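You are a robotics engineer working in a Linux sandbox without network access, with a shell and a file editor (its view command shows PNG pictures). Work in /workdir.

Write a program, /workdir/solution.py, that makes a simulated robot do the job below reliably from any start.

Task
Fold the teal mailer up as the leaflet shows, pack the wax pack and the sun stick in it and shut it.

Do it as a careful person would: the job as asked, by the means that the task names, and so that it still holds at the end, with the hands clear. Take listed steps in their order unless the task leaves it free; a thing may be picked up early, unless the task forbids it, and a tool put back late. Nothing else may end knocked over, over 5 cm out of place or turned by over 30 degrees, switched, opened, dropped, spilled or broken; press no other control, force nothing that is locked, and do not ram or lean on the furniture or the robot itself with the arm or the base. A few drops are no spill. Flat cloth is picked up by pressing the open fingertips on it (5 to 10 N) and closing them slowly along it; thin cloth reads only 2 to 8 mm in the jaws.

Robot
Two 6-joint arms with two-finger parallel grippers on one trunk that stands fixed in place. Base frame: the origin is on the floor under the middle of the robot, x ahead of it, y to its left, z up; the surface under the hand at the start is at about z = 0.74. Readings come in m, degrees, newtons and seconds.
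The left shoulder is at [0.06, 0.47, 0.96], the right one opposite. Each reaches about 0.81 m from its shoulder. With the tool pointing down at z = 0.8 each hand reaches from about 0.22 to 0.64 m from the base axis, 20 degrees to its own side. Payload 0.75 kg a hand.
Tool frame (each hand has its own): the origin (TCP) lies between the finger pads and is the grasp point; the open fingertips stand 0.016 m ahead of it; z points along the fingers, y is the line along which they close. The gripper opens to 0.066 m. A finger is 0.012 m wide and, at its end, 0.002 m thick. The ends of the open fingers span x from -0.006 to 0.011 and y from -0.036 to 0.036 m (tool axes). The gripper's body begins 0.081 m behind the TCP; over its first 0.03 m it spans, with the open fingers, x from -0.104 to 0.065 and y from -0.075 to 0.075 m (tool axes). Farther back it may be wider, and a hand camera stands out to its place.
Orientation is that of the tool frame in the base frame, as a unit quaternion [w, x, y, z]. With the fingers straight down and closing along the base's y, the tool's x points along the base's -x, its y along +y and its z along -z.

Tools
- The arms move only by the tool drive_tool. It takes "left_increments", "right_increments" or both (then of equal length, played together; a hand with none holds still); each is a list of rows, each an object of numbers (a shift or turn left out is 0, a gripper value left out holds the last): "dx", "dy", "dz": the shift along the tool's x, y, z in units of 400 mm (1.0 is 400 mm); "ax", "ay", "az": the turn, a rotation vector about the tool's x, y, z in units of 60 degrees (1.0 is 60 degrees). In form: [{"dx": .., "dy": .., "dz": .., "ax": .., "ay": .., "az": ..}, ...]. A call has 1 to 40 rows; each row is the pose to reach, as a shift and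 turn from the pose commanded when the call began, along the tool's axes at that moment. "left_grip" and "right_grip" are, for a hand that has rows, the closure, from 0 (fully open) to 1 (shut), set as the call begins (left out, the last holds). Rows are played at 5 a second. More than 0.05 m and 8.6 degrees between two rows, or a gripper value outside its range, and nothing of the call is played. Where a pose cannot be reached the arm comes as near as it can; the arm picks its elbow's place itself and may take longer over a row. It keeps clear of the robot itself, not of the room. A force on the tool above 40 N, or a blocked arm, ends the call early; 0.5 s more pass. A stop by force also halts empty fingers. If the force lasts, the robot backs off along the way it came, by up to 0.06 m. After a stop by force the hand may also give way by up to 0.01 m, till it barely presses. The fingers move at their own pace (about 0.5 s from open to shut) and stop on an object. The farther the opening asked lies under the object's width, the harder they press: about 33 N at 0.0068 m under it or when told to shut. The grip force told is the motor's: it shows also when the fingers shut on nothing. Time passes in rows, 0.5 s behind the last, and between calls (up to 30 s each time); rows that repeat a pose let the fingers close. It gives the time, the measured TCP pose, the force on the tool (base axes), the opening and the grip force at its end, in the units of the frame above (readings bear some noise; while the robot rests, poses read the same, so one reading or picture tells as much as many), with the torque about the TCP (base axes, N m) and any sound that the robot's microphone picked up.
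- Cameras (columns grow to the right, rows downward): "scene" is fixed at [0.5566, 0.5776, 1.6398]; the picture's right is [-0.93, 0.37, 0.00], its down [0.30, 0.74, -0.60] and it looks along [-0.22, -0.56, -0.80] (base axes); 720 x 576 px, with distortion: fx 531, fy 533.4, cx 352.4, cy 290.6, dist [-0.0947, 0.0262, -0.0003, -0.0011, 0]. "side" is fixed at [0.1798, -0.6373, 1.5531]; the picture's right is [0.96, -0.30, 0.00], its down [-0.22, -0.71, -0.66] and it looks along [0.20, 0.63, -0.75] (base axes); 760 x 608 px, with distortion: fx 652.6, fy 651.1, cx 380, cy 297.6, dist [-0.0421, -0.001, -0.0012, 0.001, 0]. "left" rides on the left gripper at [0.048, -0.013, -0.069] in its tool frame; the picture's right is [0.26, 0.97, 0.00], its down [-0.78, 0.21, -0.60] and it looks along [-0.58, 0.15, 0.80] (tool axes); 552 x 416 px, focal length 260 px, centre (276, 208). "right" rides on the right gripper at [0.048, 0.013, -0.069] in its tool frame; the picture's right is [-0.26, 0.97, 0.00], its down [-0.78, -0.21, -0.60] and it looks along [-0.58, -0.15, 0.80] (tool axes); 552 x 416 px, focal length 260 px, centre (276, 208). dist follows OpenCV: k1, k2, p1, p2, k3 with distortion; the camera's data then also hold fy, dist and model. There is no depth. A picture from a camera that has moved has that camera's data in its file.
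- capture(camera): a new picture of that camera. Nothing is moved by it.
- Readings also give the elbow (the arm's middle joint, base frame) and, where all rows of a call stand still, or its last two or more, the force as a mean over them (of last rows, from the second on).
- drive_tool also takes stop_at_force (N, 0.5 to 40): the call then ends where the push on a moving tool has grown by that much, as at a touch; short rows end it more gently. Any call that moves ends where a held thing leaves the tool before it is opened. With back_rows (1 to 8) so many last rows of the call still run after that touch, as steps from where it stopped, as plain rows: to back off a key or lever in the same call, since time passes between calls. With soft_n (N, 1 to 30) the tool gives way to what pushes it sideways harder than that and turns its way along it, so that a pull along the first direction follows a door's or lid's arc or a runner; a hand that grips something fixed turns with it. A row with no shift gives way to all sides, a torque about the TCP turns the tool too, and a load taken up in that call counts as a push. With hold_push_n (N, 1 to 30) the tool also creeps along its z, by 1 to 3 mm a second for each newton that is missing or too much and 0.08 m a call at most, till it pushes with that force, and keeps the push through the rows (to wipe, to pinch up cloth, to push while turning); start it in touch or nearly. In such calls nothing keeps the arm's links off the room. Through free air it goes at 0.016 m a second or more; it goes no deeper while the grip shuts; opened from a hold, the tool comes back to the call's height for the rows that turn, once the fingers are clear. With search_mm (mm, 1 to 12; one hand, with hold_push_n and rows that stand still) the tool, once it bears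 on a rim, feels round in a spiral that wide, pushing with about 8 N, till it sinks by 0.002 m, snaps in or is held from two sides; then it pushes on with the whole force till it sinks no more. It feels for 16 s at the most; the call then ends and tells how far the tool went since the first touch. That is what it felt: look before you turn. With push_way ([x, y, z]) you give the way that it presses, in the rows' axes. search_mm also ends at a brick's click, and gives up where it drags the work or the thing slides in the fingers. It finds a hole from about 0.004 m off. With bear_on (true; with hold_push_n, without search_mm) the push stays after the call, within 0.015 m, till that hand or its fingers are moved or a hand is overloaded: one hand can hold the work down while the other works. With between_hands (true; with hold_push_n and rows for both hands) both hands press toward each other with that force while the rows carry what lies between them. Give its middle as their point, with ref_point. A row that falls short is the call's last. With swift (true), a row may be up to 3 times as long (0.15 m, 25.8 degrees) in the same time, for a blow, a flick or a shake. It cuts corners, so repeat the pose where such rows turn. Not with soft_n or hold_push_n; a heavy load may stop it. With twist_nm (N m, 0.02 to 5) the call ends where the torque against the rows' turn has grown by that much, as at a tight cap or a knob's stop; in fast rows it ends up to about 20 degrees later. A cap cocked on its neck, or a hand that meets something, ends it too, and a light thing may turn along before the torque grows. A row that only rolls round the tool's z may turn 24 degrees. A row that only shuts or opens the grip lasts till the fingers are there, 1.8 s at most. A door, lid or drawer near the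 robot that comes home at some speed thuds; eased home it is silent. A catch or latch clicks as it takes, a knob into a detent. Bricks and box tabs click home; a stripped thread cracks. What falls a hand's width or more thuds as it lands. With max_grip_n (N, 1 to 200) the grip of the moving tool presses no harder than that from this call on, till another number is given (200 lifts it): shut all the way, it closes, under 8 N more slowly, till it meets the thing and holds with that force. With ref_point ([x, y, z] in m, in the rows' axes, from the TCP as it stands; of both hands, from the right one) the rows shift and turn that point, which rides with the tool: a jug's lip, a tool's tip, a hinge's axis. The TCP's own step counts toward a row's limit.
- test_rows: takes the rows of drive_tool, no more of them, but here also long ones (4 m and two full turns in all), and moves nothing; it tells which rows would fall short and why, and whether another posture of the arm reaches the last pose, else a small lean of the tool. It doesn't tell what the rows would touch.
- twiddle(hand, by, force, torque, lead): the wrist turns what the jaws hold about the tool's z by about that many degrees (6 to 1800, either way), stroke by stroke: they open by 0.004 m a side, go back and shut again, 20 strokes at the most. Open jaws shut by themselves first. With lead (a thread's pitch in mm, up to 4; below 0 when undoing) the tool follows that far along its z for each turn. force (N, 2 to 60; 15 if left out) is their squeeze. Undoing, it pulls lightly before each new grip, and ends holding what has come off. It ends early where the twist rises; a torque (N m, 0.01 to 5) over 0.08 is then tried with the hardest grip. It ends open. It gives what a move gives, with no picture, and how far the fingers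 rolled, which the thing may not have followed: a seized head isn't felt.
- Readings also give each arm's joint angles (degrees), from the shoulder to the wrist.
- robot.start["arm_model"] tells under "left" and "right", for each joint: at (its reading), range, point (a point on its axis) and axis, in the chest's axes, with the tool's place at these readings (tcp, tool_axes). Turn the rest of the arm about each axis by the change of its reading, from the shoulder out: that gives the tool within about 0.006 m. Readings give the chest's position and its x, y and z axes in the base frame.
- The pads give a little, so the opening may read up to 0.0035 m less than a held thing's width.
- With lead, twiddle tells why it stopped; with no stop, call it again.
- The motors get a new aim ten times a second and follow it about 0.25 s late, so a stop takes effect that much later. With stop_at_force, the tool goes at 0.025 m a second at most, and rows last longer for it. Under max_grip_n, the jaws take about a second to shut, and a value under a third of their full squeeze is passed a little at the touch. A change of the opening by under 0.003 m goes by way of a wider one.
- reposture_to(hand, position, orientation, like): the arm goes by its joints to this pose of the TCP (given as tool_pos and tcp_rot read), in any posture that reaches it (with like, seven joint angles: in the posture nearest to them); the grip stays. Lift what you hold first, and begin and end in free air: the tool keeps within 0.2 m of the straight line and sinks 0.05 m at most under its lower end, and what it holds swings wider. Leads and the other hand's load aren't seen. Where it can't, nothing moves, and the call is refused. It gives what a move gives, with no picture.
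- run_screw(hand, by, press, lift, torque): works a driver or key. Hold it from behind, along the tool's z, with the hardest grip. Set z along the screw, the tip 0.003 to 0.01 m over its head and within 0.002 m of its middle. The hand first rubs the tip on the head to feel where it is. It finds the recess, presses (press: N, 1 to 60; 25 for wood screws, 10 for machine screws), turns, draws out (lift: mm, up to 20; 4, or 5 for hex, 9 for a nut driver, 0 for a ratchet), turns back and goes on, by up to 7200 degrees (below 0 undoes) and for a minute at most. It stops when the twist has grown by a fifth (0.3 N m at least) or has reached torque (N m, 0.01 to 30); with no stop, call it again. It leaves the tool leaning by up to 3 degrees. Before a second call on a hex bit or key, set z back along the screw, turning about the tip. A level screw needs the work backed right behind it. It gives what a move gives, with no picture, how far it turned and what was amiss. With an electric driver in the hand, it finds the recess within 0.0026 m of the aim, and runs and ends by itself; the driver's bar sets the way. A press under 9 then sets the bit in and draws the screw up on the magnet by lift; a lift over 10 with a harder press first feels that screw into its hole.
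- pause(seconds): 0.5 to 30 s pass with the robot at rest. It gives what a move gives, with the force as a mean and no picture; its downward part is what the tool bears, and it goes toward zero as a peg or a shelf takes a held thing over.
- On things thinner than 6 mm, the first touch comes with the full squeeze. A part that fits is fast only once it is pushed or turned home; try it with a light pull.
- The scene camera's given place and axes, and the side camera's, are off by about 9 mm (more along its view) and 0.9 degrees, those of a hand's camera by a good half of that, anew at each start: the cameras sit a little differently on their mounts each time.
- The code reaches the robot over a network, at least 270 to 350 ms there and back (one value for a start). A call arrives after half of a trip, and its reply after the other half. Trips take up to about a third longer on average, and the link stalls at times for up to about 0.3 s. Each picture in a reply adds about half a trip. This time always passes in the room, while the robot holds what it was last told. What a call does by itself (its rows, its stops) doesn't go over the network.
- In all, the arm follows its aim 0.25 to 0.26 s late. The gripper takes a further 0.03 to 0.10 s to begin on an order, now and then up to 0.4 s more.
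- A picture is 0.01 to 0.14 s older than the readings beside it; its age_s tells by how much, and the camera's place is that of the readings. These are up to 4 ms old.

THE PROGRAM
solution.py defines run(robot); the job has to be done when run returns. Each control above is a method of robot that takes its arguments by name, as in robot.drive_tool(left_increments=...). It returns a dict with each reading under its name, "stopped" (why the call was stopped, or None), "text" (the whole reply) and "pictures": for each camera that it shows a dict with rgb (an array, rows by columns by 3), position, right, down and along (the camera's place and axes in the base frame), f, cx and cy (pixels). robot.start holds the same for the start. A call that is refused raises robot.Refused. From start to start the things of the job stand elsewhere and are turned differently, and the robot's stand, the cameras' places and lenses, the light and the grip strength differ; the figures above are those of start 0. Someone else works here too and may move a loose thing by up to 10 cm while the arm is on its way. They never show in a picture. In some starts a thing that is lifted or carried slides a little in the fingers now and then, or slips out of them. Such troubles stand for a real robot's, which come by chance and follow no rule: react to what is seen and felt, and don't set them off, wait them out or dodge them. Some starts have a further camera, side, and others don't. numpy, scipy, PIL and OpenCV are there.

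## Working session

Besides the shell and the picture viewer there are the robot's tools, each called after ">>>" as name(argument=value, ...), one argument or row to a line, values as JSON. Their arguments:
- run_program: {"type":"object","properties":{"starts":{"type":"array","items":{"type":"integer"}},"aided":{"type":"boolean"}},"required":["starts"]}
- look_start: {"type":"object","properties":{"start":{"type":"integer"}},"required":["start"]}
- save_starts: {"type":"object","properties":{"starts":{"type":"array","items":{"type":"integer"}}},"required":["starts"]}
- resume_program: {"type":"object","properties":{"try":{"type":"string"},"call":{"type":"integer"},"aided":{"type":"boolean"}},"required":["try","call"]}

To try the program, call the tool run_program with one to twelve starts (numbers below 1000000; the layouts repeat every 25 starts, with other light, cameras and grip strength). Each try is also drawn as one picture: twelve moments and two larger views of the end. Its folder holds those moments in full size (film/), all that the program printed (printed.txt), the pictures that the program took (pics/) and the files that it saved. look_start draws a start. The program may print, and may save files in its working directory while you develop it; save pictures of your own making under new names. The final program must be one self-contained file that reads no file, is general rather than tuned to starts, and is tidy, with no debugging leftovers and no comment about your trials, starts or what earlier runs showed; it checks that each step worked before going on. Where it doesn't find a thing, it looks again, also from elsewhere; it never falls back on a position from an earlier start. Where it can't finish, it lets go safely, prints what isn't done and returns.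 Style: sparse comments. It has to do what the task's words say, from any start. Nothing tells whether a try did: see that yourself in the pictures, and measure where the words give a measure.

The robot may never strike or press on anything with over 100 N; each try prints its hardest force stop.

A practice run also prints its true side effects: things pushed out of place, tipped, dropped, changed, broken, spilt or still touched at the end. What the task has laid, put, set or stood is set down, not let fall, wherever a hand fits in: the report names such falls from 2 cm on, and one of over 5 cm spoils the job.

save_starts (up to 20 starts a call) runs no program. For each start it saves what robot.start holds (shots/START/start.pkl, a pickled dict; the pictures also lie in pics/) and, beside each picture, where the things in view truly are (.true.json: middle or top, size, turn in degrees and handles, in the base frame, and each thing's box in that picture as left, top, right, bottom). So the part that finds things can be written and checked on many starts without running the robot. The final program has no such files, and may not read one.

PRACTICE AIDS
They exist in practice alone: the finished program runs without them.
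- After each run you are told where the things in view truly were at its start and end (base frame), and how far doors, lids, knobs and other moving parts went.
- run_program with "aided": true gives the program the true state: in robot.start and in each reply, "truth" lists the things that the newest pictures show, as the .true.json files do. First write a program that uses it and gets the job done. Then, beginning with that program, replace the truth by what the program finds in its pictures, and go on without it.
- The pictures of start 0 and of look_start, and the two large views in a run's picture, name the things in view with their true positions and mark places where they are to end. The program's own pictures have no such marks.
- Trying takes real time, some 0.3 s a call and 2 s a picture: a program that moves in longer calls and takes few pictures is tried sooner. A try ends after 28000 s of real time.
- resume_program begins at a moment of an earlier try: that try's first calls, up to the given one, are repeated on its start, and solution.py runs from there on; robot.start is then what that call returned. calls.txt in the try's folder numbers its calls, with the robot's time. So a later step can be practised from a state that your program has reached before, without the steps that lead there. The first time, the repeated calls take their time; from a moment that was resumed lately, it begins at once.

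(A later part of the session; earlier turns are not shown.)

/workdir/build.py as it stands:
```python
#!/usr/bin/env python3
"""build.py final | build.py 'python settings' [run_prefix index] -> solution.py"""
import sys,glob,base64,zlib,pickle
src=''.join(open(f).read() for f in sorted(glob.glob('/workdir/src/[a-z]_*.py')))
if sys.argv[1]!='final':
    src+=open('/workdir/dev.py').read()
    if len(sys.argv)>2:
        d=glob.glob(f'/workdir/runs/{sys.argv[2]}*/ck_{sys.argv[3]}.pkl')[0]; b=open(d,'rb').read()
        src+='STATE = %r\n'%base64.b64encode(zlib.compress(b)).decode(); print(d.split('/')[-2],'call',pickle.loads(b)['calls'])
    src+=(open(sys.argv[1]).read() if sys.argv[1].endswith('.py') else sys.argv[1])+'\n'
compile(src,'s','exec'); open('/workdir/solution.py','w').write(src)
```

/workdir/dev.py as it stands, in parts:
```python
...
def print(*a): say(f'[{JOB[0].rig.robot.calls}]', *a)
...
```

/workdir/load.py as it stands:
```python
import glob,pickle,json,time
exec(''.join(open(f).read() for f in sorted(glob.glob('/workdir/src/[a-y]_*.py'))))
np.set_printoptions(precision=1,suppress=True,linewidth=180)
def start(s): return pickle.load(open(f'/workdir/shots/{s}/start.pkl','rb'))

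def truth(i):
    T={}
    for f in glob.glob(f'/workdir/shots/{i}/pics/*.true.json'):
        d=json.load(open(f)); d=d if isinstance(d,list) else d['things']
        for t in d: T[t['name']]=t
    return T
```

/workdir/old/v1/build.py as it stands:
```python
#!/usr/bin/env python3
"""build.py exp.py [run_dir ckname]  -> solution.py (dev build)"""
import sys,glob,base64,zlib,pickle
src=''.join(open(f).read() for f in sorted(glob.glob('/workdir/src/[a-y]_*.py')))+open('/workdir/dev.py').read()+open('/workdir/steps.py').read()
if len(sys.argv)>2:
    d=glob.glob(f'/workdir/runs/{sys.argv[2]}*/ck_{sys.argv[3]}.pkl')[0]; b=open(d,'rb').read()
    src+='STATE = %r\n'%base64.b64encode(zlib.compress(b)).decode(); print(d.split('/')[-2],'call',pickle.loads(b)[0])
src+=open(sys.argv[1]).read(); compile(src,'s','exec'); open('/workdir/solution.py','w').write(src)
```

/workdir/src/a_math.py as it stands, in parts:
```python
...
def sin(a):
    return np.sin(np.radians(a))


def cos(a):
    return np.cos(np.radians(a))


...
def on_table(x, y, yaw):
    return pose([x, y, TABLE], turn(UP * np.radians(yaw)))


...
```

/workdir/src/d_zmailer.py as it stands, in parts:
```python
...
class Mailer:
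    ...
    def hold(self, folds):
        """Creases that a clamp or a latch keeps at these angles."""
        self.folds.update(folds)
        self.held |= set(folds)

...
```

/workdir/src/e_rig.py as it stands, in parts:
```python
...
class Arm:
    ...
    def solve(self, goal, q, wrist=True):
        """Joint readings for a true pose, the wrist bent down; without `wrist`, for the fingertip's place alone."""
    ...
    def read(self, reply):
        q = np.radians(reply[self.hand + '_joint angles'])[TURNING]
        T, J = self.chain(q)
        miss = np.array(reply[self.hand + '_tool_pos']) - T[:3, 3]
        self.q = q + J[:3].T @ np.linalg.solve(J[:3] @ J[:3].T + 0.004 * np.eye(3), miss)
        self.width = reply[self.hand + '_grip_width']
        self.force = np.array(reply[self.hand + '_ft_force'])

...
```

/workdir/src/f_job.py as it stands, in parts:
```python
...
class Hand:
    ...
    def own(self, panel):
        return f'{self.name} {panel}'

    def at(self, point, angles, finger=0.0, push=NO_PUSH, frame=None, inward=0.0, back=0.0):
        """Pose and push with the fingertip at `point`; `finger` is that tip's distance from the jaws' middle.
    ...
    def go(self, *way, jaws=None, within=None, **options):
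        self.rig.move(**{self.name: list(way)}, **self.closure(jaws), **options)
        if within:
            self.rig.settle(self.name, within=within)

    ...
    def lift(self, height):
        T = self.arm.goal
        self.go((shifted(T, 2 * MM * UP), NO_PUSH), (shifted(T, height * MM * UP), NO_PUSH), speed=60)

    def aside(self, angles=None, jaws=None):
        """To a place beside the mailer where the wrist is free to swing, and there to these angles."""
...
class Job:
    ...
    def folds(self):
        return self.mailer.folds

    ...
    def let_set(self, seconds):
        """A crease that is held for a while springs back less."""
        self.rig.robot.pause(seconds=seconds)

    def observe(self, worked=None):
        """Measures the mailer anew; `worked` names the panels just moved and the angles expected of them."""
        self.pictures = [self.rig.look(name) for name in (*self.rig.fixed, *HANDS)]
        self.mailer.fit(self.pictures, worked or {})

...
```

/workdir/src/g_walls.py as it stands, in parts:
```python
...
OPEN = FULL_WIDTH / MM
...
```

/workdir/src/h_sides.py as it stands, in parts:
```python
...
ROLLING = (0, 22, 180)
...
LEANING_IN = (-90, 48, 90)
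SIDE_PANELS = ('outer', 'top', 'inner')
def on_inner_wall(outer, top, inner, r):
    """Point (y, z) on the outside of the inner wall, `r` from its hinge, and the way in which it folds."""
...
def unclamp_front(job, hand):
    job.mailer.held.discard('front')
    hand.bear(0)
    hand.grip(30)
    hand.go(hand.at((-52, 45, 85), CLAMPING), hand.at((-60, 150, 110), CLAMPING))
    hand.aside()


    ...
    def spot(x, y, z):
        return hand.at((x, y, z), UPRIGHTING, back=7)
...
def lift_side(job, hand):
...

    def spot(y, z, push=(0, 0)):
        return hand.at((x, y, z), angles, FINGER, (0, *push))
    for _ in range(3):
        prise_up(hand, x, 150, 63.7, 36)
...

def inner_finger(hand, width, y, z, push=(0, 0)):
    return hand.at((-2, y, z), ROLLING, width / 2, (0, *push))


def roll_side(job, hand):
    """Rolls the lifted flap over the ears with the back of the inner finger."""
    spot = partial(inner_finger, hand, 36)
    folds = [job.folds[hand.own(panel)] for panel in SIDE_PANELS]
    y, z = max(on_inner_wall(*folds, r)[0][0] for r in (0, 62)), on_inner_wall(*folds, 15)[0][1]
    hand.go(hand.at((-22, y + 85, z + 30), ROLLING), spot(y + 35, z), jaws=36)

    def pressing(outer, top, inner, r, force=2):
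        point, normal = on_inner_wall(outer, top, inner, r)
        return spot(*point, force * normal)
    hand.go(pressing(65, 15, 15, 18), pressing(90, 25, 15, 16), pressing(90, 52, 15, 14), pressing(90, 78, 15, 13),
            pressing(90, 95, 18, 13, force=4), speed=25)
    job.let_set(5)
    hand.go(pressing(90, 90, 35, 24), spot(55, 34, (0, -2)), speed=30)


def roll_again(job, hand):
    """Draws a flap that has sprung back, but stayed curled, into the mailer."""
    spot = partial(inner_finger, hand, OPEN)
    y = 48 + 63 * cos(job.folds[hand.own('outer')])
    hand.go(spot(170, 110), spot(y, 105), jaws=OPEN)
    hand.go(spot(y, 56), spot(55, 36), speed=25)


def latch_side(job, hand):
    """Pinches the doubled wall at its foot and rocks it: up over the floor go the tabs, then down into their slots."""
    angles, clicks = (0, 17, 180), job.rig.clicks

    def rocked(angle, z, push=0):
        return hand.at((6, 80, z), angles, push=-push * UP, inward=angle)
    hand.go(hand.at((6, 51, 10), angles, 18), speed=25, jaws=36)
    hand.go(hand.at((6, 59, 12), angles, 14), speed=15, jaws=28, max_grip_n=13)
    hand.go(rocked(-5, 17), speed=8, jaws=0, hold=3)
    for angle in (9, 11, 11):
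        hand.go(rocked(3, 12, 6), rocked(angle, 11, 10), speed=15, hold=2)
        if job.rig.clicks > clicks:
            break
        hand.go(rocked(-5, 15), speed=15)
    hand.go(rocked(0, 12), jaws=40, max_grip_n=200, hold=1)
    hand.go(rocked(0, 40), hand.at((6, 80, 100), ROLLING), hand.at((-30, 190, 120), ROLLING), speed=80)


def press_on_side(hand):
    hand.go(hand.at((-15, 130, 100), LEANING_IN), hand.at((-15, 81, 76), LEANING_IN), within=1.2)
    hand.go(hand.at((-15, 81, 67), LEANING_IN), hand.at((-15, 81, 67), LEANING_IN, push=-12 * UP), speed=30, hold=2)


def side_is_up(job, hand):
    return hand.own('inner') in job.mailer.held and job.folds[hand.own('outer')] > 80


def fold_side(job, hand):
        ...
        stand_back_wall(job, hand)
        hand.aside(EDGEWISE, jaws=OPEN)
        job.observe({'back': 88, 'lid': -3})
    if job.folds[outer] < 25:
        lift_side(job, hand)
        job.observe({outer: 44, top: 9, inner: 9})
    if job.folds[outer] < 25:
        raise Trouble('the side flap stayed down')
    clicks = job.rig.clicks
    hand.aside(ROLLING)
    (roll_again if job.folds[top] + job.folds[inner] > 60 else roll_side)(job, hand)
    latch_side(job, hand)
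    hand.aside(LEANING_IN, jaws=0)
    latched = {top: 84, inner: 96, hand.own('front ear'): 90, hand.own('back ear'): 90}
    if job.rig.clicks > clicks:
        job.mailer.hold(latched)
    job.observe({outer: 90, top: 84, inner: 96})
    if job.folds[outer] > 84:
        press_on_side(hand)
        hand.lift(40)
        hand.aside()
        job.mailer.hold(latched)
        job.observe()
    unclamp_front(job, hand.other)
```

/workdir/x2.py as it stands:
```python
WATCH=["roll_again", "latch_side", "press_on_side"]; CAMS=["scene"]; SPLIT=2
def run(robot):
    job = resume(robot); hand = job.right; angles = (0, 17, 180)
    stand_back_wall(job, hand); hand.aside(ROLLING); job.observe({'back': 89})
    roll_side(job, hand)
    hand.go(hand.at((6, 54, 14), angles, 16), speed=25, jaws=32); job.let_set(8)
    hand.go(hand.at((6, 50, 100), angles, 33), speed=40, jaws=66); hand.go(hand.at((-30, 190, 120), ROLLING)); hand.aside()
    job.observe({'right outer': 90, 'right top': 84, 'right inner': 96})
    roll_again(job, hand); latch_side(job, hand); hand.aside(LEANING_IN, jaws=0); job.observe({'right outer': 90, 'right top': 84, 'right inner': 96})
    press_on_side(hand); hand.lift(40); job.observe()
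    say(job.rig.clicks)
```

>>> resume_program(
  try="058_start17",
  call=387,
  aided=true,
)

```text
start 17: the program ran to its end; ended at 982 s after 68 calls; force stops 0; side effects: guest mailer front is still touched; picture: runs/062_start17/film.png
truly, at the start (base frame, m): teal mailer middle [0.505, -0.022, 0.741], turned 98.0 degrees; wax pack middle [0.457, 0.368, 0.75], turned 24.0 degrees; teal mailer inside top [0.501, -0.023, 0.743], turned 98.0 degrees; sun stick middle [0.339, -0.35, 0.749], turned -66.0 degrees; teal mailer right inner wall middle [0.481, 0.16, 0.741], turned to -0.0 degrees (shut 90.0, open 0.0); teal mailer right wall top middle [0.485, 0.126, 0.741], turned to -0.0 degrees (shut 90.0, open 0.0); teal mailer right back ear middle [0.413, 0.068, 0.741], turned to 0.0 degrees (shut 90.0, open 0.0); teal mailer right lid wing middle [0.335, 0.051, 0.741], turned to 0.0 degrees (shut 90.0, open 0.0); teal mailer right outer wall middle [0.49, 0.092, 0.741], turned to -0.0 degrees (shut 90.0, open 0.0); teal mailer left lid wing middle [0.36, -0.137, 0.741], turned to 0.0 degrees (shut 90.0, open 0.0); teal mailer tuck flap middle [0.272, -0.053, 0.741], turned to -0.0 degrees (shut 90.0, open 0.0); teal mailer right front ear middle [0.57, 0.089, 0.741], turned to -0.0 degrees (shut 90.0, open 0.0); teal mailer lid middle [0.347, -0.043, 0.741], turned to -0.0 degrees (shut 90.0, open 0.0); teal mailer left back ear middle [0.44, -0.133, 0.741], turned to 0.0 degrees (shut 90.0, open 0.0); teal mailer back wall middle [0.425, -0.033, 0.741], turned to -0.0 degrees (shut 90.0, open 0.0); teal mailer left outer wall middle [0.52, -0.136, 0.741], turned to -0.0 degrees (shut 90.0, open 0.0)
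truly, at the end (base frame, m): teal mailer middle [0.397, 0.004, 0.742], turned -92.0 degrees; wax pack middle [0.436, 0.436, 0.75], turned 50.0 degrees; teal mailer inside top [0.401, 0.004, 0.743], turned -92.0 degrees; sun stick middle [0.438, -0.435, 0.749], turned -49.0 degrees; teal mailer front wall middle [0.347, 0.005, 0.773], turned to 88.3 degrees (shut 90.0, open 0.0); teal mailer left front ear middle [0.371, 0.082, 0.772], turned to 96.3 degrees (shut 90.0, open 0.0); teal mailer right wall top middle [0.393, -0.119, 0.79], turned to 92.8 degrees (shut 90.0, open 0.0); teal mailer right front ear middle [0.365, -0.068, 0.772], turned to 111.0 degrees (shut 90.0, open 0.0); teal mailer right inner wall middle [0.394, -0.097, 0.769], turned to 88.3 degrees (shut 90.0, open 0.0); teal mailer right outer wall middle [0.394, -0.101, 0.765], turned to 47.7 degrees (shut 90.0, open 0.0); teal mailer left back ear middle [0.437, 0.078, 0.776], turned to 102.4 degrees (shut 90.0, open 0.0); teal mailer right lid wing middle [0.475, -0.094, 0.847], turned to -0.8 degrees (shut 90.0, open 0.0); teal mailer right back ear middle [0.433, -0.071, 0.776], turned to 107.4 degrees (shut 90.0, open 0.0); teal mailer left outer wall middle [0.401, 0.119, 0.742], turned to 0.8 degrees (shut 90.0, open 0.0); teal mailer back wall middle [0.455, 0.002, 0.772], turned to 73.1 degrees (shut 90.0, open 0.0); teal mailer left wall top middle [0.402, 0.153, 0.742], turned to 0.8 degrees (shut 90.0, open 0.0)
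truly, parts that move: teal mailer right inner wall turns from 90 (shut) to 0 (open) degrees: -0 at the start, -0 to 97.7 on the way, 88.3 at the end; teal mailer right wall top turns from 90 (shut) to 0 (open) degrees: -0 at the start, -0 to 109.4 on the way, 92.8 at the end; teal mailer right back ear turns from 90 (shut) to 0 (open) degrees: 0 at the start, 0 to 165.2 on the way, 107.4 at the end; teal mailer right lid wing turns from 90 (shut) to 0 (open) degrees: 0 at the start, -1.1 to 0 on the way, -0.8 at the end; teal mailer right outer wall turns from 90 (shut) to 0 (open) degrees: -0 at the start, -0 to 91.9 on the way, 47.7 at the end; teal mailer left lid wing turns from 90 (shut) to 0 (open) degrees: 0 at the start, 0 to 0.7 on the way, 0.7 at the end; teal mailer tuck flap turns from 90 (shut) to 0 (open) degrees: -0 at the start, -0 to -0 on the way, -0 at the end; teal mailer right front ear turns from 90 (shut) to 0 (open) degrees: -0 at the start, -0 to 169.7 on the way, 111 at the end
1
```

```bash
cd /workdir; cat runs/062*/full.txt | cut -c1-200
```

```text
[404] run:1865 F=88 B=86 lfe=96 lbe=102 ro=42 rt=5 ri=6 rfe=95 rbe=101 | 398 5 -1  || err 0.1 -3.0 0.4 
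[417] run:1869 ro=52 rt=58 ri=33 rfe=89 rbe=88 | 398 4 -1  || err -0.5 -2.5 -0.1 ri+60 rbe+14 rt+13
     [418] roll_again:1392 r tip [ -3.1 120.7 103. ] miss [-1.1  0.3 -2. ] f [-4.  8.  2.] w 65.6  | 398 4 -1/0
     [420] roll_again:1393 r tip [-1.3 88.3 35.7] miss [ 0.7  0.3 -0.3] f [-3.  7.  3.] w 65.6 ri=48 rt=98 ro=62 rfe=170 rbe=157 B=74 | 399 6 -1/0
     [422] latch_side:1402 r tip [ 6.6 68.8  9.3] miss [ 0.6 -0.2 -0.7] f [-6.  8.  3.] w 36.1 ri=54 ro=81 rt=105 rbe=165 | 399 5 -1/0
     [424] latch_side:1403 r tip [ 6.6 72.5  7.5] miss [ 0.6 -0.5 -4.5] f [ 6. -9. -5.] w 26.9 rt=109 | 399 5 -1/0
     [426] latch_side:1404 r tip [ 3.8 80.  10.8] miss [-2.2  0.  -6.2] f [  6. -11.  -6.] w 8.3 ri=98 rt=83 rfe=149 rbe=125 | 397 4 -1/2
   [428] HEARD latch_side:1406 click
     [428] latch_side:1406 r tip [ 4.4 79.9  7.9] miss [-1.6 -0.1 -3.1] f [-6.  9. 13.] w 9.5 ro=92 rfe=162 rbe=130 | 397 4 -2/0
     [430] latch_side:1410 r tip [ 7.6 84.3  6.9] miss [ 1.6  4.3 -5.1] f [ 7. -8. -5.] w 40.9 ri=91 ro=66 rt=90 rbe=118 rfe=151 | 397 4 -2/0
     [432] latch_side:1411 r tip [ 5.1 82.  95.1] miss [-0.9  2.  -4.9] f [ 5. -8. -4.] w 40.4 rfe=112 rbe=108 ro=49 | 397 4 -2/0
     [434] latch_side:1411 r tip [-29.7 190.9 119.6] miss [ 0.3  0.9 -0.5] f [ 5. -6. -2.] w 40.4  | 397 4 -2/0
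[442] run:1870 rt=80 | 397 4 -2  || err -0.2 -1.4 0.3 rfe-19 ri+5
     [447] press_on_side:1415 r tip [-15.9  81.   75.7] miss [-0.9  0.  -0.3] f [ 2. -3. -4.] w 0.0 rt=93 | 397 4 -2/0
     [449] press_on_side:1416 r tip [-22.   89.7  48.1] miss [ -7.    8.7 -18.9] f [-1.  1.  3.] w 0.0  | 397 4 -2/0
[455] run:1871  | 397 4 -2  || err -0.1 -2.0 0.3 rt-7 rfe-17 ri+6
1
```

```bash
cd /workdir; python3 - <<'EOF'
p='src/h_sides.py'; s=open(p).read()
a=s.index('def inner_finger'); b=s.index('def roll_side')
s=s[:a]+s[b:]
s=s.replace('''    spot = partial(inner_finger, hand, 36)
''','''    def spot(y, z, push=(0, 0)):
        return hand.at((-2, y, z), ROLLING, 18, (0, *push))
''')
a=s.index('def roll_again'); b=s.index('def latch_side')
s=s[:a]+'''def roll_again(job, hand):
    """For a flap that has sprung back curled: one finger holds it upright, the other turns its inner wall down."""
    def outer_finger(y, z, lean, width=OPEN):
        return hand.at((-2, y, z), ROLLING, -width / 2, inward=-lean)
    hand.go(outer_finger(200, 70, 55), outer_finger(145, 36, 55), jaws=OPEN, spin=45)
    hand.go(outer_finger(84, 42, 55), speed=40, hold=2)
    hand.go(outer_finger(84, 42, 35), jaws=52)
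    hand.go(outer_finger(84, 42, 15, 46), jaws=40)
    hand.go(outer_finger(85, 36, 0, 32), jaws=32)


'''+s[b:]
a=s.index('    clicks = job.rig.clicks\n    hand.aside(ROLLING)'); 
s=s[:a]+'''    hand.aside(ROLLING)
    (roll_again if job.folds[top] + job.folds[inner] > 60 else roll_side)(job, hand)
    latch_side(job, hand)
    hand.aside(LEANING_IN, jaws=0)
    job.observe({outer: 90, top: 84, inner: 96})
    if job.folds[outer] > 78:
        press_on_side(hand)
        hand.lift(40)
        job.mailer.hold({outer: 90, top: 88, inner: 92, hand.own('front ear'): 90, hand.own('back ear'): 90})
    hand.aside()
    unclamp_front(job, hand.other)


'''
s=s.replace("return hand.own('inner') in job.mailer.held and job.folds[hand.own('outer')] > 80","return hand.own('inner') in job.mailer.held")
open(p,'w').write(s)
EOF
./build.py x2.py 058_start17 roll_sider
```

```text
058_start17 call 387
```

>>> resume_program(
  try="058_start17",
  call=387,
  aided=true,
)

```text
start 17: the program crashed; ended at 913 s after 29 calls; force stops 0; side effects: guest mailer front is still touched; picture: runs/063_start17/film.png
truly, at the start (base frame, m): teal mailer middle [0.505, -0.022, 0.741], turned 98.0 degrees; wax pack middle [0.457, 0.368, 0.75], turned 24.0 degrees; teal mailer inside top [0.501, -0.023, 0.743], turned 98.0 degrees; sun stick middle [0.339, -0.35, 0.749], turned -66.0 degrees; teal mailer right inner wall middle [0.481, 0.16, 0.741], turned to -0.0 degrees (shut 90.0, open 0.0); teal mailer right wall top middle [0.485, 0.126, 0.741], turned to -0.0 degrees (shut 90.0, open 0.0); teal mailer right back ear middle [0.413, 0.068, 0.741], turned to 0.0 degrees (shut 90.0, open 0.0); teal mailer right lid wing middle [0.335, 0.051, 0.741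], turned to 0.0 degrees (shut 90.0, open 0.0); teal mailer right outer wall middle [0.49, 0.092, 0.741], turned to -0.0 degrees (shut 90.0, open 0.0); teal mailer left lid wing middle [0.36, -0.137, 0.741], turned to 0.0 degrees (shut 90.0, open 0.0); teal mailer tuck flap middle [0.272, -0.053, 0.741], turned to -0.0 degrees (shut 90.0, open 0.0); teal mailer right front ear middle [0.57, 0.089, 0.741], turned to -0.0 degrees (shut 90.0, open 0.0); teal mailer lid middle [0.347, -0.043, 0.741], turned to -0.0 degrees (shut 90.0, open 0.0); teal mailer left back ear middle [0.44, -0.133, 0.741], turned to 0.0 degrees (shut 90.0, open 0.0); teal mailer back wall middle [0.425, -0.033, 0.741], turned to -0.0 degrees (shut 90.0, open 0.0); teal mailer left outer wall middle [0.52, -0.136, 0.741], turned to -0.0 degrees (shut 90.0, open 0.0)
truly, at the end (base frame, m): teal mailer middle [0.398, 0.004, 0.742], turned -91.0 degrees; wax pack middle [0.436, 0.436, 0.75], turned 50.0 degrees; teal mailer inside top [0.402, 0.004, 0.743], turned -91.0 degrees; sun stick middle [0.438, -0.435, 0.749], turned -49.0 degrees; teal mailer front wall middle [0.348, 0.005, 0.773], turned to 88.0 degrees (shut 90.0, open 0.0); teal mailer left front ear middle [0.371, 0.082, 0.772], turned to 96.3 degrees (shut 90.0, open 0.0); teal mailer left outer wall middle [0.4, 0.119, 0.742], turned to 0.2 degrees (shut 90.0, open 0.0); teal mailer back wall middle [0.448, 0.003, 0.773], turned to 87.0 degrees (shut 90.0, open 0.0); teal mailer lid middle [0.453, 0.003, 0.852], turned to -1.1 degrees (shut 90.0, open 0.0); teal mailer right front ear middle [0.367, -0.076, 0.772], turned to 88.8 degrees (shut 90.0, open 0.0); teal mailer left lid wing middle [0.455, 0.098, 0.851], turned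 to 0.7 degrees (shut 90.0, open 0.0); teal mailer right inner wall middle [0.396, -0.092, 0.816], turned to 32.3 degrees (shut 90.0, open 0.0); teal mailer right back ear middle [0.425, -0.077, 0.773], turned to 88.2 degrees (shut 90.0, open 0.0); teal mailer right wall top middle [0.395, -0.117, 0.794], turned to 58.0 degrees (shut 90.0, open 0.0); teal mailer right outer wall middle [0.395, -0.099, 0.766], turned to 51.6 degrees (shut 90.0, open 0.0); teal mailer left inner wall middle [0.402, 0.188, 0.743], turned to 0.8 degrees (shut 90.0, open 0.0)
truly, parts that move: teal mailer right inner wall turns from 90 (shut) to 0 (open) degrees: -0 at the start, -0 to 58.7 on the way, 32.3 at the end; teal mailer right wall top turns from 90 (shut) to 0 (open) degrees: -0 at the start, -0 to 99.1 on the way, 58 at the end; teal mailer right back ear turns from 90 (shut) to 0 (open) degrees: 0 at the start, 0 to 101.1 on the way, 88.2 at the end; teal mailer right lid wing turns from 90 (shut) to 0 (open) degrees: 0 at the start, -1.1 to 0 on the way, -0.9 at the end; teal mailer right outer wall turns from 90 (shut) to 0 (open) degrees: -0 at the start, -0 to 90.6 on the way, 51.6 at the end; teal mailer left lid wing turns from 90 (shut) to 0 (open) degrees: 0 at the start, 0 to 0.7 on the way, 0.7 at the end; teal mailer tuck flap turns from 90 (shut) to 0 (open) degrees: -0 at the start, -0 to -0 on the way, -0 at the end; teal mailer right front ear turns from 90 (shut) to 0 (open) degrees: -0 at the start, -0 to 97.1 on the way, 88.8 at the end
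Traceback (most recent call last):
  File "solution.py", line 1865, in run
    roll_again(job, hand); latch_side(job, hand); hand.aside(LEANING_IN, jaws=0); job.observe({'right outer': 90, 'right top': 84, 'right inner': 96})
    ~~~~~~~~~~^^^^^^^^^^^
  File "solution.py", line 1389, in roll_again
    hand.go(outer_finger(200, 70, 55), outer_finger(145, 36, 55), jaws=OPEN, spin=45)
    ~~~~~~~^^^^^^^^^^^^^^^^^^^^^^^^^^^^^^^^^^^^^^^^^^^^^^^^^^^^^^^^^^^^^^^^^^^^^^^^^^
  File "solution.py", line 1805, in spy_go
    _go(hand, *way[i:i + SPLIT], **(options if i + SPLIT >= len(way) else {k: v for k, v in options.items() if k not in ('hold', 'within')}))
    ~~~^^^^^^^^^^^^^^^^^^^^^^^^^^^^^^^^^^^^^^^^^^^^^^^^^^^^^^^^^^^^^^^^^^^^^^^^^^^^^^^^^^^^^^^^^^^^^^^^^^^^^^^^^^^^^^^^^^^^^^^^^^^^^^^^^^^^^^
  File "solution.py", line 908, in go
    self.rig.move(**{self.name: list(way)}, **self.closure(jaws), **options)
    ~~~~~~~~~~~~~^^^^^^^^^^^^^^^^^^^^^^^^^^^^^^^^^^^^^^^^^^^^^^^^^^^^^^^^^^^
  File "solution.py", line 755, in move
    raise Trouble(f'the {hand} wrist is at its limit')
<run_path>.Trouble: the right wrist is at its limit
```

```bash
cd /workdir; cat runs/063*/full.txt | cut -c1-200
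```

```text
[403] run:1860 F=88 B=87 lfe=96 lbe=102 ro=42 rt=5 ri=6 rfe=95 rbe=101 | 398 5 -1  || err 0.1 -3.0 0.5 
[416] run:1864 ro=52 rt=58 ri=32 rfe=89 rbe=88 | 398 4 -1  || err -0.3 -2.5 -0.0 ri+61 rbe+14 rt+14
```

```bash
cd /workdir; cat > tmp/j.py <<'EOF'
exec(open('/workdir/load.py').read())
class R: start = start(3); Refused = Exception
job = Job(R()); job.mailer.frame = on_table(0.395, 0, 0); h = job.right
def J(T, seed=(40, 30, 110, 0, 60, 0)):
    try: return np.round(np.degrees(h.arm.solve(T[0], np.radians(np.array(seed, float)))))
    except Trouble as t: return t
print(np.degrees(h.arm.range).T)
for tilt in (22, 10, 0):
  for lean in (0, 15, 35, 45, 55):
    print(tilt, lean, J(h.at((-2, 84, 42), (0, tilt, 180), -33, inward=-lean)), J(h.at((-2, 145, 36), (0, tilt, 180), -33, inward=-lean)), J(h.at((-2, 200, 70), (0, tilt, 180), -33, inward=-lean)))
EOF
python3 tmp/j.py
```

```text
[[-175. -104.    2. -175. -105. -175.]
 [ 175.   70.  178.  175.  126.  175.]]
22 0 [  59.   40.   84.  -26.   47. -104.] [  55.   33.   99.  -30.   38. -103.] [  51.   23.  110.  -29.   36. -107.]
22 15 [  56.   33.   97.  -23.   27. -103.] [  51.   27.  110.  -26.   19. -104.] [  45.   17.  119.  -18.   18. -116.]
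22 35 [ 50.  29. 111. 103.   3. 135.] [ 44.  24. 122. 132.  10. 100.] [ 36.  14. 130. 105.  12. 122.]
22 45 [ 47.  29. 117. 145.  17.  95.] [ 40.  25. 127. 140.  24.  93.] [ 32.  16. 134. 123.  26. 104.]
22 55 [ 44.  31. 121. 148.  32.  92.] [ 36.  28. 130. 142.  39.  91.] [ 27.  19. 137. 128.  40.  98.]
10 0 [  55.   43.   76.  -10.   56. -120.] [  51.   35.   92.  -11.   47. -122.] [  46.   25.  102.  -10.   46. -127.]
10 15 [  51.   35.   90.    2.   36. -129.] [  46.   29.  103.    6.   30. -137.] [  40.   20.  112.    9.   32. -145.]
10 35 the right hand cannot reach [ 0.4 -0.1  0.8] [ 38.  26. 116.  70.  21. 158.] [ 31.  17. 122.  64.  26. 159.]
10 45 [ 42.  30. 111.  94.  24. 141.] [ 34.  27. 120.  98.  29. 129.] [ 26.  18. 126.  87.  33. 134.]
10 55 [ 38.  32. 115. 114.  35. 120.] [ 30.  30. 123. 111.  41. 114.] [ 21.  21. 129.  99.  44. 120.]
0 0 [  52.   47.   67.   -0.   66. -128.] [  47.   39.   84.   -0.   57. -133.] [  43.   29.   95.   -0.   56. -137.]
0 15 [  48.   39.   83.   14.   48. -141.] [  42.   33.   96.   16.   42. -149.] [  37.   23.  104.   17.   44. -155.]
0 35 the right hand cannot reach [ 0.4 -0.1  0.8] [ 35.  29. 108.  56.  34. 169.] [ 28.  21. 115.  53.  40. 167.]
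0 45 [ 38.  33. 104.  74.  35. 157.] [ 31.  30. 113.  77.  39. 147.] [ 23.  22. 119.  70.  44. 148.]
0 55 [ 35.  35. 108.  92.  42. 137.] [ 27.  32. 116.  91.  47. 130.] [ 19.  24. 121.  82.  52. 133.]
```

```bash
cd /workdir; python3 - <<'EOF'
p='src/h_sides.py'; s=open(p).read()
a=s.index('def roll_side'); b=s.index('def latch_side')
s=s[:a]+'''def roll_side(job, hand):
    """Rolls the lifted flap over the ears with the inner finger; one that has sprung back curled is dragged by its top."""
    def spot(y, z, push=(0, 0)):
        return hand.at((-2, y, z), ROLLING, 18, (0, *push))

    def pressing(outer, top, inner, r, force=2):
        point, normal = on_inner_wall(outer, top, inner, r)
        return spot(*point, force * normal)
    folds = [job.folds[hand.own(panel)] for panel in SIDE_PANELS]
    if folds[1] + folds[2] > 60:
        y = 68 + 63 * cos(folds[0])
        hand.go(spot(170, 110), spot(y, 90), jaws=36, within=1.5)
        hand.go(*[pressing(outer, 75, 45, 11, 4) for outer in np.linspace(folds[0], 93, 4)], pressing(90, 90, 45, 20), speed=25)
    else:
        y, z = max(on_inner_wall(*folds, r)[0][0] for r in (0, 62)), on_inner_wall(*folds, 15)[0][1]
        hand.go(hand.at((-22, y + 85, z + 30), ROLLING), spot(y + 35, z), jaws=36)
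        hand.go(pressing(65, 15, 15, 18), pressing(90, 25, 15, 16), pressing(90, 52, 15, 14), pressing(90, 78, 15, 13),
                pressing(90, 95, 18, 13, force=4), speed=25)
        job.let_set(5)
    hand.go(pressing(90, 90, 40, 24), spot(55, 34, (0, -2)), speed=30)


'''+s[b:]
s=s.replace("(roll_again if job.folds[top] + job.folds[inner] > 60 else roll_side)(job, hand)","roll_side(job, hand)")
open(p,'w').write(s)
EOF
sed -i 's/    roll_again(job, hand); latch/    WATCH.append("roll_side"); roll_side(job, hand); latch/' x2.py; ./build.py x2.py 058_start17 roll_sider
```

```text
058_start17 call 387
```

>>> resume_program(
  try="058_start17",
  call=387,
  aided=true,
)

```text
start 17: the program crashed; ended at 932 s after 44 calls; force stops 1, the hardest at 40 N; side effects: guest mailer front is still touched; guest mailer right side is still touched; guest mailer right inner is still touched; picture: runs/064_start17/film.png
truly, at the start (base frame, m): teal mailer middle [0.505, -0.022, 0.741], turned 98.0 degrees; wax pack middle [0.457, 0.368, 0.75], turned 24.0 degrees; teal mailer inside top [0.501, -0.023, 0.743], turned 98.0 degrees; sun stick middle [0.339, -0.35, 0.749], turned -66.0 degrees; teal mailer right inner wall middle [0.481, 0.16, 0.741], turned to -0.0 degrees (shut 90.0, open 0.0); teal mailer right wall top middle [0.485, 0.126, 0.741], turned to -0.0 degrees (shut 90.0, open 0.0); teal mailer right back ear middle [0.413, 0.068, 0.741], turned to 0.0 degrees (shut 90.0, open 0.0); teal mailer right lid wing middle [0.335, 0.051, 0.741], turned to 0.0 degrees (shut 90.0, open 0.0); teal mailer right outer wall middle [0.49, 0.092, 0.741], turned to -0.0 degrees (shut 90.0, open 0.0); teal mailer left lid wing middle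 [0.36, -0.137, 0.741], turned to 0.0 degrees (shut 90.0, open 0.0); teal mailer tuck flap middle [0.272, -0.053, 0.741], turned to -0.0 degrees (shut 90.0, open 0.0); teal mailer right front ear middle [0.57, 0.089, 0.741], turned to -0.0 degrees (shut 90.0, open 0.0); teal mailer lid middle [0.347, -0.043, 0.741], turned to -0.0 degrees (shut 90.0, open 0.0); teal mailer left back ear middle [0.44, -0.133, 0.741], turned to 0.0 degrees (shut 90.0, open 0.0); teal mailer back wall middle [0.425, -0.033, 0.741], turned to -0.0 degrees (shut 90.0, open 0.0); teal mailer left outer wall middle [0.52, -0.136, 0.741], turned to -0.0 degrees (shut 90.0, open 0.0)
truly, at the end (base frame, m): teal mailer middle [0.399, 0.005, 0.741], turned -91.0 degrees; wax pack middle [0.436, 0.436, 0.75], turned 50.0 degrees; teal mailer inside top [0.403, 0.005, 0.743], turned -91.0 degrees; sun stick middle [0.438, -0.435, 0.749], turned -49.0 degrees; teal mailer right wall top middle [0.398, -0.074, 0.807], turned to 53.4 degrees (shut 90.0, open 0.0); teal mailer right inner wall middle [0.398, -0.043, 0.798], turned to 55.4 degrees (shut 90.0, open 0.0); teal mailer right outer wall middle [0.398, -0.077, 0.773], turned to 90.7 degrees (shut 90.0, open 0.0); teal mailer front wall middle [0.349, 0.006, 0.773], turned to 89.3 degrees (shut 90.0, open 0.0); teal mailer right back ear middle [0.427, -0.07, 0.772], turned to 101.8 degrees (shut 90.0, open 0.0); teal mailer left front ear middle [0.371, 0.083, 0.772], turned to 96.3 degrees (shut 90.0, open 0.0); teal mailer right front ear middle [0.356, -0.054, 0.772], turned to 160.1 degrees (shut 90.0, open 0.0); teal mailer right lid wing middle [0.451, -0.09, 0.851], turned to -1.0 degrees (shut 90.0, open 0.0); teal mailer left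 back ear middle [0.428, 0.08, 0.772], turned to 102.5 degrees (shut 90.0, open 0.0); teal mailer back wall middle [0.449, 0.005, 0.773], turned to 88.4 degrees (shut 90.0, open 0.0); teal mailer lid middle [0.452, 0.005, 0.852], turned to -1.2 degrees (shut 90.0, open 0.0); teal mailer left outer wall middle [0.4, 0.12, 0.742], turned to 0.2 degrees (shut 90.0, open 0.0)
truly, parts that move: teal mailer right inner wall turns from 90 (shut) to 0 (open) degrees: -0 at the start, -0 to 58.2 on the way, 55.4 at the end; teal mailer right wall top turns from 90 (shut) to 0 (open) degrees: -0 at the start, -0 to 99 on the way, 53.4 at the end; teal mailer right back ear turns from 90 (shut) to 0 (open) degrees: 0 at the start, 0 to 151.8 on the way, 101.8 at the end; teal mailer right lid wing turns from 90 (shut) to 0 (open) degrees: 0 at the start, -1.1 to 0 on the way, -1 at the end; teal mailer right outer wall turns from 90 (shut) to 0 (open) degrees: -0 at the start, -0 to 90.7 on the way, 90.7 at the end; teal mailer left lid wing turns from 90 (shut) to 0 (open) degrees: 0 at the start, 0 to 0.7 on the way, 0.7 at the end; teal mailer tuck flap turns from 90 (shut) to 0 (open) degrees: -0 at the start, -0 to -0 on the way, -0 at the end; teal mailer right front ear turns from 90 (shut) to 0 (open) degrees: -0 at the start, -0 to 160.1 on the way, 160.1 at the end
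   [431] STOP latch_side:1396 stopped in row 5 (right hand): the force on the tool passed its limit at 40 N (the readings are from after the stop); the commanded pose is now the me
Traceback (most recent call last):
  File "solution.py", line 1859, in run
    WATCH.append("roll_side"); roll_side(job, hand); latch_side(job, hand); hand.aside(LEANING_IN, jaws=0); job.observe({'right outer': 90, 'right top': 84, 'right inner': 96})
                                                     ~~~~~~~~~~^^^^^^^^^^^
  File "solution.py", line 1396, in latch_side
    hand.go(hand.at((6, 51, 10), angles, 18), speed=25, jaws=36)
    ~~~~~~~^^^^^^^^^^^^^^^^^^^^^^^^^^^^^^^^^^^^^^^^^^^^^^^^^^^^^
  File "solution.py", line 1799, in spy_go
    _go(hand, *way[i:i + SPLIT], **(options if i + SPLIT >= len(way) else {k: v for k, v in options.items() if k not in ('hold', 'within')}))
    ~~~^^^^^^^^^^^^^^^^^^^^^^^^^^^^^^^^^^^^^^^^^^^^^^^^^^^^^^^^^^^^^^^^^^^^^^^^^^^^^^^^^^^^^^^^^^^^^^^^^^^^^^^^^^^^^^^^^^^^^^^^^^^^^^^^^^^^^^
  File "solution.py", line 908, in go
    self.rig.move(**{self.name: list(way)}, **self.closure(jaws), **options)
    ~~~~~~~~~~~~~^^^^^^^^^^^^^^^^^^^^^^^^^^^^^^^^^^^^^^^^^^^^^^^^^^^^^^^^^^^
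  File "solution.py", line 781, in move
    self.drive({hand: plan[3] for hand, plan in plans.items()}, **options)
    ~~~~~~~~~~^^^^^^^^^^^^^^^^^^^^^^^^^^^^^^^^^^^^^^^^^^^^^^^^^^^^^^^^^^^^
  File "solution.py", line 713, in drive
    raise Trouble(f'a move was stopped: {reply["stopped"]}')
<run_path>.Trouble: a move was stopped: stopped in row 5 (right hand): the force on the tool passed its limit at 40 N (the readings are from after the stop); the commanded pose is now the measured one
```

```bash
cd /workdir; cat runs/064*/full.txt | cut -c1-200
```

```text
[405] run:1854 F=88 B=86 lfe=96 lbe=102 ro=42 rt=5 ri=6 rfe=95 rbe=101 | 398 5 -1  || err 0.2 -3.3 0.4 
[418] run:1858 ro=52 rt=58 ri=33 rfe=89 rbe=88 | 398 4 -1  || err -0.1 -3.0 0.0 ri+60 rbe+14 rt+13
     [421] roll_side:1379 r tip [ -1.5 125.3  90. ] miss [0.5 0.  0. ] f [ 4. -6. -2.] w 35.4  | 398 4 -1/0
     [423] roll_side:1380 r tip [ -2.2 119.4  59.7] miss [-0.2  8.1 -3.6] f [-9. 14.  9.] w 33.6 rt=89 ri=27 rfe=113 rbe=112 | 398 5 -1/0
     [425] roll_side:1380 r tip [ 3.8 88.4 65.3] miss [5.8 7.1 4.3] f [-8. 13. 15.] w 33.4 rt=81 ro=73 rfe=150 rbe=150 | 399 5 -1/0
     [427] roll_side:1380 r tip [ 6.6 83.1 64.7] miss [ 8.6  3.7 13.4] f [-9. 13. 21.] w 33.4  | 399 5 -1/0
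     [429] roll_side:1387 r tip [ 7.5 66.6 60.9] miss [ 9.5 -6.4 26.9] f [-9. 13. 26.] w 35.0 rt=54 ri=56 ro=89 rbe=101 rfe=160 | 399 5 -1/0
   [431] STOP latch_side:1396 stopped in row 5 (right hand): the force on the tool passed its limit at 40 N (the readings are from after the stop); the commanded pose is now the me
```

```bash
cd /workdir; python3 - <<'EOF'
p='src/h_sides.py'; s=open(p).read()
a=s.index('def roll_side'); b=s.index('def latch_side')
s=s[:a]+'''def roll_side(job, hand):
    """Rolls the lifted flap over the ears with the back of the inner finger."""
    def spot(y, z, push=(0, 0)):
        return hand.at((-2, y, z), ROLLING, 18, (0, *push))

    def pressing(outer, top, inner, r, force=2):
        point, normal = on_inner_wall(outer, top, inner, r)
        return spot(*point, force * normal)
    folds = [job.folds[hand.own(panel)] for panel in SIDE_PANELS]
    y, z = max(on_inner_wall(*folds, r)[0][0] for r in (0, 62)), on_inner_wall(*folds, 15)[0][1]
    hand.go(hand.at((-22, y + 85, z + 30), ROLLING), spot(y + 35, z), jaws=36)
    hand.go(pressing(65, 15, 15, 18), pressing(90, 25, 15, 16), pressing(90, 52, 15, 14), pressing(90, 78, 15, 13),
            pressing(90, 95, 18, 13, force=4), speed=25)
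    job.let_set(5)
    hand.go(pressing(90, 90, 35, 24), spot(55, 34, (0, -2)), speed=30)


def roll_again(job, hand):
    """For a flap that has sprung back curled: one finger sets it upright, the other then turns its inner wall down."""
    def outer_finger(y, z, lean=24, width=54):
        return hand.at((-8, y, z), (0, 14, 180), -width / 2, inward=-lean)
    outer = job.folds[hand.own('outer')]
    y = 93 + 63 * cos(outer)
    hand.go(outer_finger(190, 100, 10), outer_finger(y, 90), outer_finger(y, min(63 * sin(outer), 50) - 1), jaws=54, within=1.2)
    hand.go(outer_finger(84, 50), speed=30, hold=2)
    hand.go(outer_finger(84, 48, 8, 38), jaws=38)
    hand.go(outer_finger(85, 34, 0, 32), jaws=32, speed=30)


'''+s[b:]
s=s.replace("    roll_side(job, hand)\n","    (roll_again if job.folds[top] + job.folds[inner] > 60 else roll_side)(job, hand)\n")
open(p,'w').write(s)
EOF
sed -i 's/    WATCH.append("roll_side"); roll_side(job, hand); latch/    roll_again(job, hand); latch/' x2.py; ./build.py x2.py 058_start17 roll_sider
```

```text
058_start17 call 387
```

>>> resume_program(
  try="058_start17",
  call=387,
  aided=true,
)

```text
start 17: the program ran to its end; ended at 982 s after 76 calls; force stops 0; side effects: guest mailer front is still touched; picture: runs/065_start17/film.png
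truly, at the start (base frame, m): teal mailer middle [0.505, -0.022, 0.741], turned 98.0 degrees; wax pack middle [0.457, 0.368, 0.75], turned 24.0 degrees; teal mailer inside top [0.501, -0.023, 0.743], turned 98.0 degrees; sun stick middle [0.339, -0.35, 0.749], turned -66.0 degrees; teal mailer right inner wall middle [0.481, 0.16, 0.741], turned to -0.0 degrees (shut 90.0, open 0.0); teal mailer right wall top middle [0.485, 0.126, 0.741], turned to -0.0 degrees (shut 90.0, open 0.0); teal mailer right back ear middle [0.413, 0.068, 0.741], turned to 0.0 degrees (shut 90.0, open 0.0); teal mailer right lid wing middle [0.335, 0.051, 0.741], turned to 0.0 degrees (shut 90.0, open 0.0); teal mailer right outer wall middle [0.49, 0.092, 0.741], turned to -0.0 degrees (shut 90.0, open 0.0); teal mailer left lid wing middle [0.36, -0.137, 0.741], turned to 0.0 degrees (shut 90.0, open 0.0); teal mailer tuck flap middle [0.272, -0.053, 0.741], turned to -0.0 degrees (shut 90.0, open 0.0); teal mailer right front ear middle [0.57, 0.089, 0.741], turned to -0.0 degrees (shut 90.0, open 0.0); teal mailer lid middle [0.347, -0.043, 0.741], turned to -0.0 degrees (shut 90.0, open 0.0); teal mailer left back ear middle [0.44, -0.133, 0.741], turned to 0.0 degrees (shut 90.0, open 0.0); teal mailer back wall middle [0.425, -0.033, 0.741], turned to -0.0 degrees (shut 90.0, open 0.0); teal mailer left outer wall middle [0.52, -0.136, 0.741], turned to -0.0 degrees (shut 90.0, open 0.0)
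truly, at the end (base frame, m): teal mailer middle [0.397, 0.003, 0.741], turned -92.0 degrees; wax pack middle [0.436, 0.436, 0.75], turned 50.0 degrees; teal mailer inside top [0.401, 0.003, 0.743], turned -92.0 degrees; sun stick middle [0.438, -0.435, 0.749], turned -49.0 degrees; teal mailer front wall middle [0.346, 0.005, 0.773], turned to 87.5 degrees (shut 90.0, open 0.0); teal mailer left front ear middle [0.371, 0.081, 0.772], turned to 96.3 degrees (shut 90.0, open 0.0); teal mailer right wall top middle [0.394, -0.077, 0.805], turned to 80.3 degrees (shut 90.0, open 0.0); teal mailer right lid wing middle [0.45, -0.094, 0.851], turned to -0.9 degrees (shut 90.0, open 0.0); teal mailer right inner wall middle [0.394, -0.074, 0.775], turned to 98.9 degrees (shut 90.0, open 0.0); teal mailer right front ear middle [0.365, -0.076, 0.772], turned to 89.4 degrees (shut 90.0, open 0.0); teal mailer right outer wall middle [0.394, -0.081, 0.773], turned to 89.6 degrees (shut 90.0, open 0.0); teal mailer left back ear middle [0.429, 0.077, 0.773], turned to 102.4 degrees (shut 90.0, open 0.0); teal mailer left outer wall middle [0.401, 0.118, 0.742], turned to 0.5 degrees (shut 90.0, open 0.0); teal mailer back wall middle [0.448, 0.001, 0.773], turned to 86.5 degrees (shut 90.0, open 0.0); teal mailer lid middle [0.453, 0.001, 0.852], turned to -1.0 degrees (shut 90.0, open 0.0); teal mailer left lid wing middle [0.456, 0.096, 0.851], turned to 0.6 degrees (shut 90.0, open 0.0)
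truly, parts that move: teal mailer right inner wall turns from 90 (shut) to 0 (open) degrees: -0 at the start, -0 to 109.5 on the way, 98.9 at the end; teal mailer right wall top turns from 90 (shut) to 0 (open) degrees: -0 at the start, -0 to 98.5 on the way, 80.3 at the end; teal mailer right back ear turns from 90 (shut) to 0 (open) degrees: 0 at the start, 0 to 101.1 on the way, 89.5 at the end; teal mailer right lid wing turns from 90 (shut) to 0 (open) degrees: 0 at the start, -1.1 to 0 on the way, -0.9 at the end; teal mailer right outer wall turns from 90 (shut) to 0 (open) degrees: -0 at the start, -0 to 90.7 on the way, 89.6 at the end; teal mailer left lid wing turns from 90 (shut) to 0 (open) degrees: 0 at the start, 0 to 0.7 on the way, 0.6 at the end; teal mailer tuck flap turns from 90 (shut) to 0 (open) degrees: -0 at the start, -0 to -0 on the way, -0 at the end; teal mailer right front ear turns from 90 (shut) to 0 (open) degrees: -0 at the start, -0 to 101.7 on the way, 89.4 at the end
1
```

```bash
cd /workdir; cat runs/065*/full.txt | cut -c1-200
```

```text
[403] run:1861 F=88 B=86 lfe=96 lbe=102 ro=42 rt=5 ri=6 rfe=95 rbe=101 | 398 5 -1  || err 0.2 -3.3 0.4 
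[416] run:1865 ro=52 rt=58 ri=32 rfe=89 rbe=88 | 398 4 -1  || err -0.4 -2.1 0.0 ri+62 rbe+13 rt+38
     [417] roll_again:1391 r tip [ -7.6 107.7  98.9] miss [ 0.4 -0.1 -2.1] f [-3.  4.  2.] w 54.0  | 398 4 -1/0
     [422] roll_again:1391 r tip [ -7.4 107.2  59.6] miss [ 0.6 -0.6  0.5] f [ 1. -2. -4.] w 53.9 ri=38 rt=72 ro=48 | 398 4 -1/0
     [424] roll_again:1392 r tip [-7.3 61.5 58.1] miss [ 0.7  2.1 -2.9] f [-5.  9.  2.] w 53.8 rt=60 ri=33 ro=87 | 398 4 -1/0
     [426] roll_again:1393 r tip [-7.3 65.3 49.4] miss [ 0.7  0.1 -1.2] f [-4.  7.  2.] w 37.9 rt=79 ri=39 rfe=94 rbe=93 | 398 5 -1/0
     [428] roll_again:1394 r tip [-7.9 68.  33.1] miss [ 0.1 -1.  -1. ] f [-5.  8.  4.] w 31.2 ri=50 rfe=89 rt=97 rbe=89 | 398 5 -1/0
     [430] latch_side:1403 r tip [ 5.7 67.  10.1] miss [-0.3 -2.   0.1] f [-5.  6.  5.] w 36.8 ri=58 | 398 5 -1/0
     [432] latch_side:1404 r tip [ 6.5 73.   8.8] miss [ 0.5 -0.  -3.2] f [ 4. -9. -5.] w 28.2 ri=77 rt=88 | 398 5 -1/0
     [434] latch_side:1405 r tip [ 3.6 79.8 10.1] miss [-2.4 -0.2 -6.9] f [  5. -12.  -2.] w 9.1 ri=110 rt=71 | 397 3 -2/0
   [436] HEARD latch_side:1407 click
     [436] latch_side:1407 r tip [ 4.4 81.9  8.7] miss [-1.6  1.9 -2.3] f [-3.  6. 15.] w 12.1 ro=90 ri=100 rt=80 | 397 3 -2/0
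     [438] latch_side:1411 r tip [ 7.1 83.3  7.5] miss [ 1.1  3.3 -4.5] f [ 6. -8. -5.] w 40.2  | 397 3 -2/0
     [440] latch_side:1412 r tip [ 4.4 80.6 95.6] miss [-1.6  0.6 -4.4] f [ 6. -8. -3.] w 40.2  | 397 3 -2/0
     [442] latch_side:1412 r tip [-29.  192.2 119.5] miss [ 1.   2.2 -0.5] f [ 4. -7. -3.] w 40.2  | 397 3 -2/0
[450] run:1866 rbe=101 | 397 3 -2  || err -0.1 -2.1 0.1 rt+7
     [455] press_on_side:1416 r tip [-15.6  80.2  75.7] miss [-0.6 -0.8 -0.3] f [ 6. -5. -5.] w 0.2 rbe=90 | 397 3 -2/0
     [457] press_on_side:1417 r tip [-17.   82.5  63.4] miss [-2.   1.5 -3.6] f [-1.  1. 13.] w 0.2  | 397 3 -2/0
[463] run:1867  | 397 3 -2  || err -0.3 -1.6 0.1 rt+8 rbe+12
1
```

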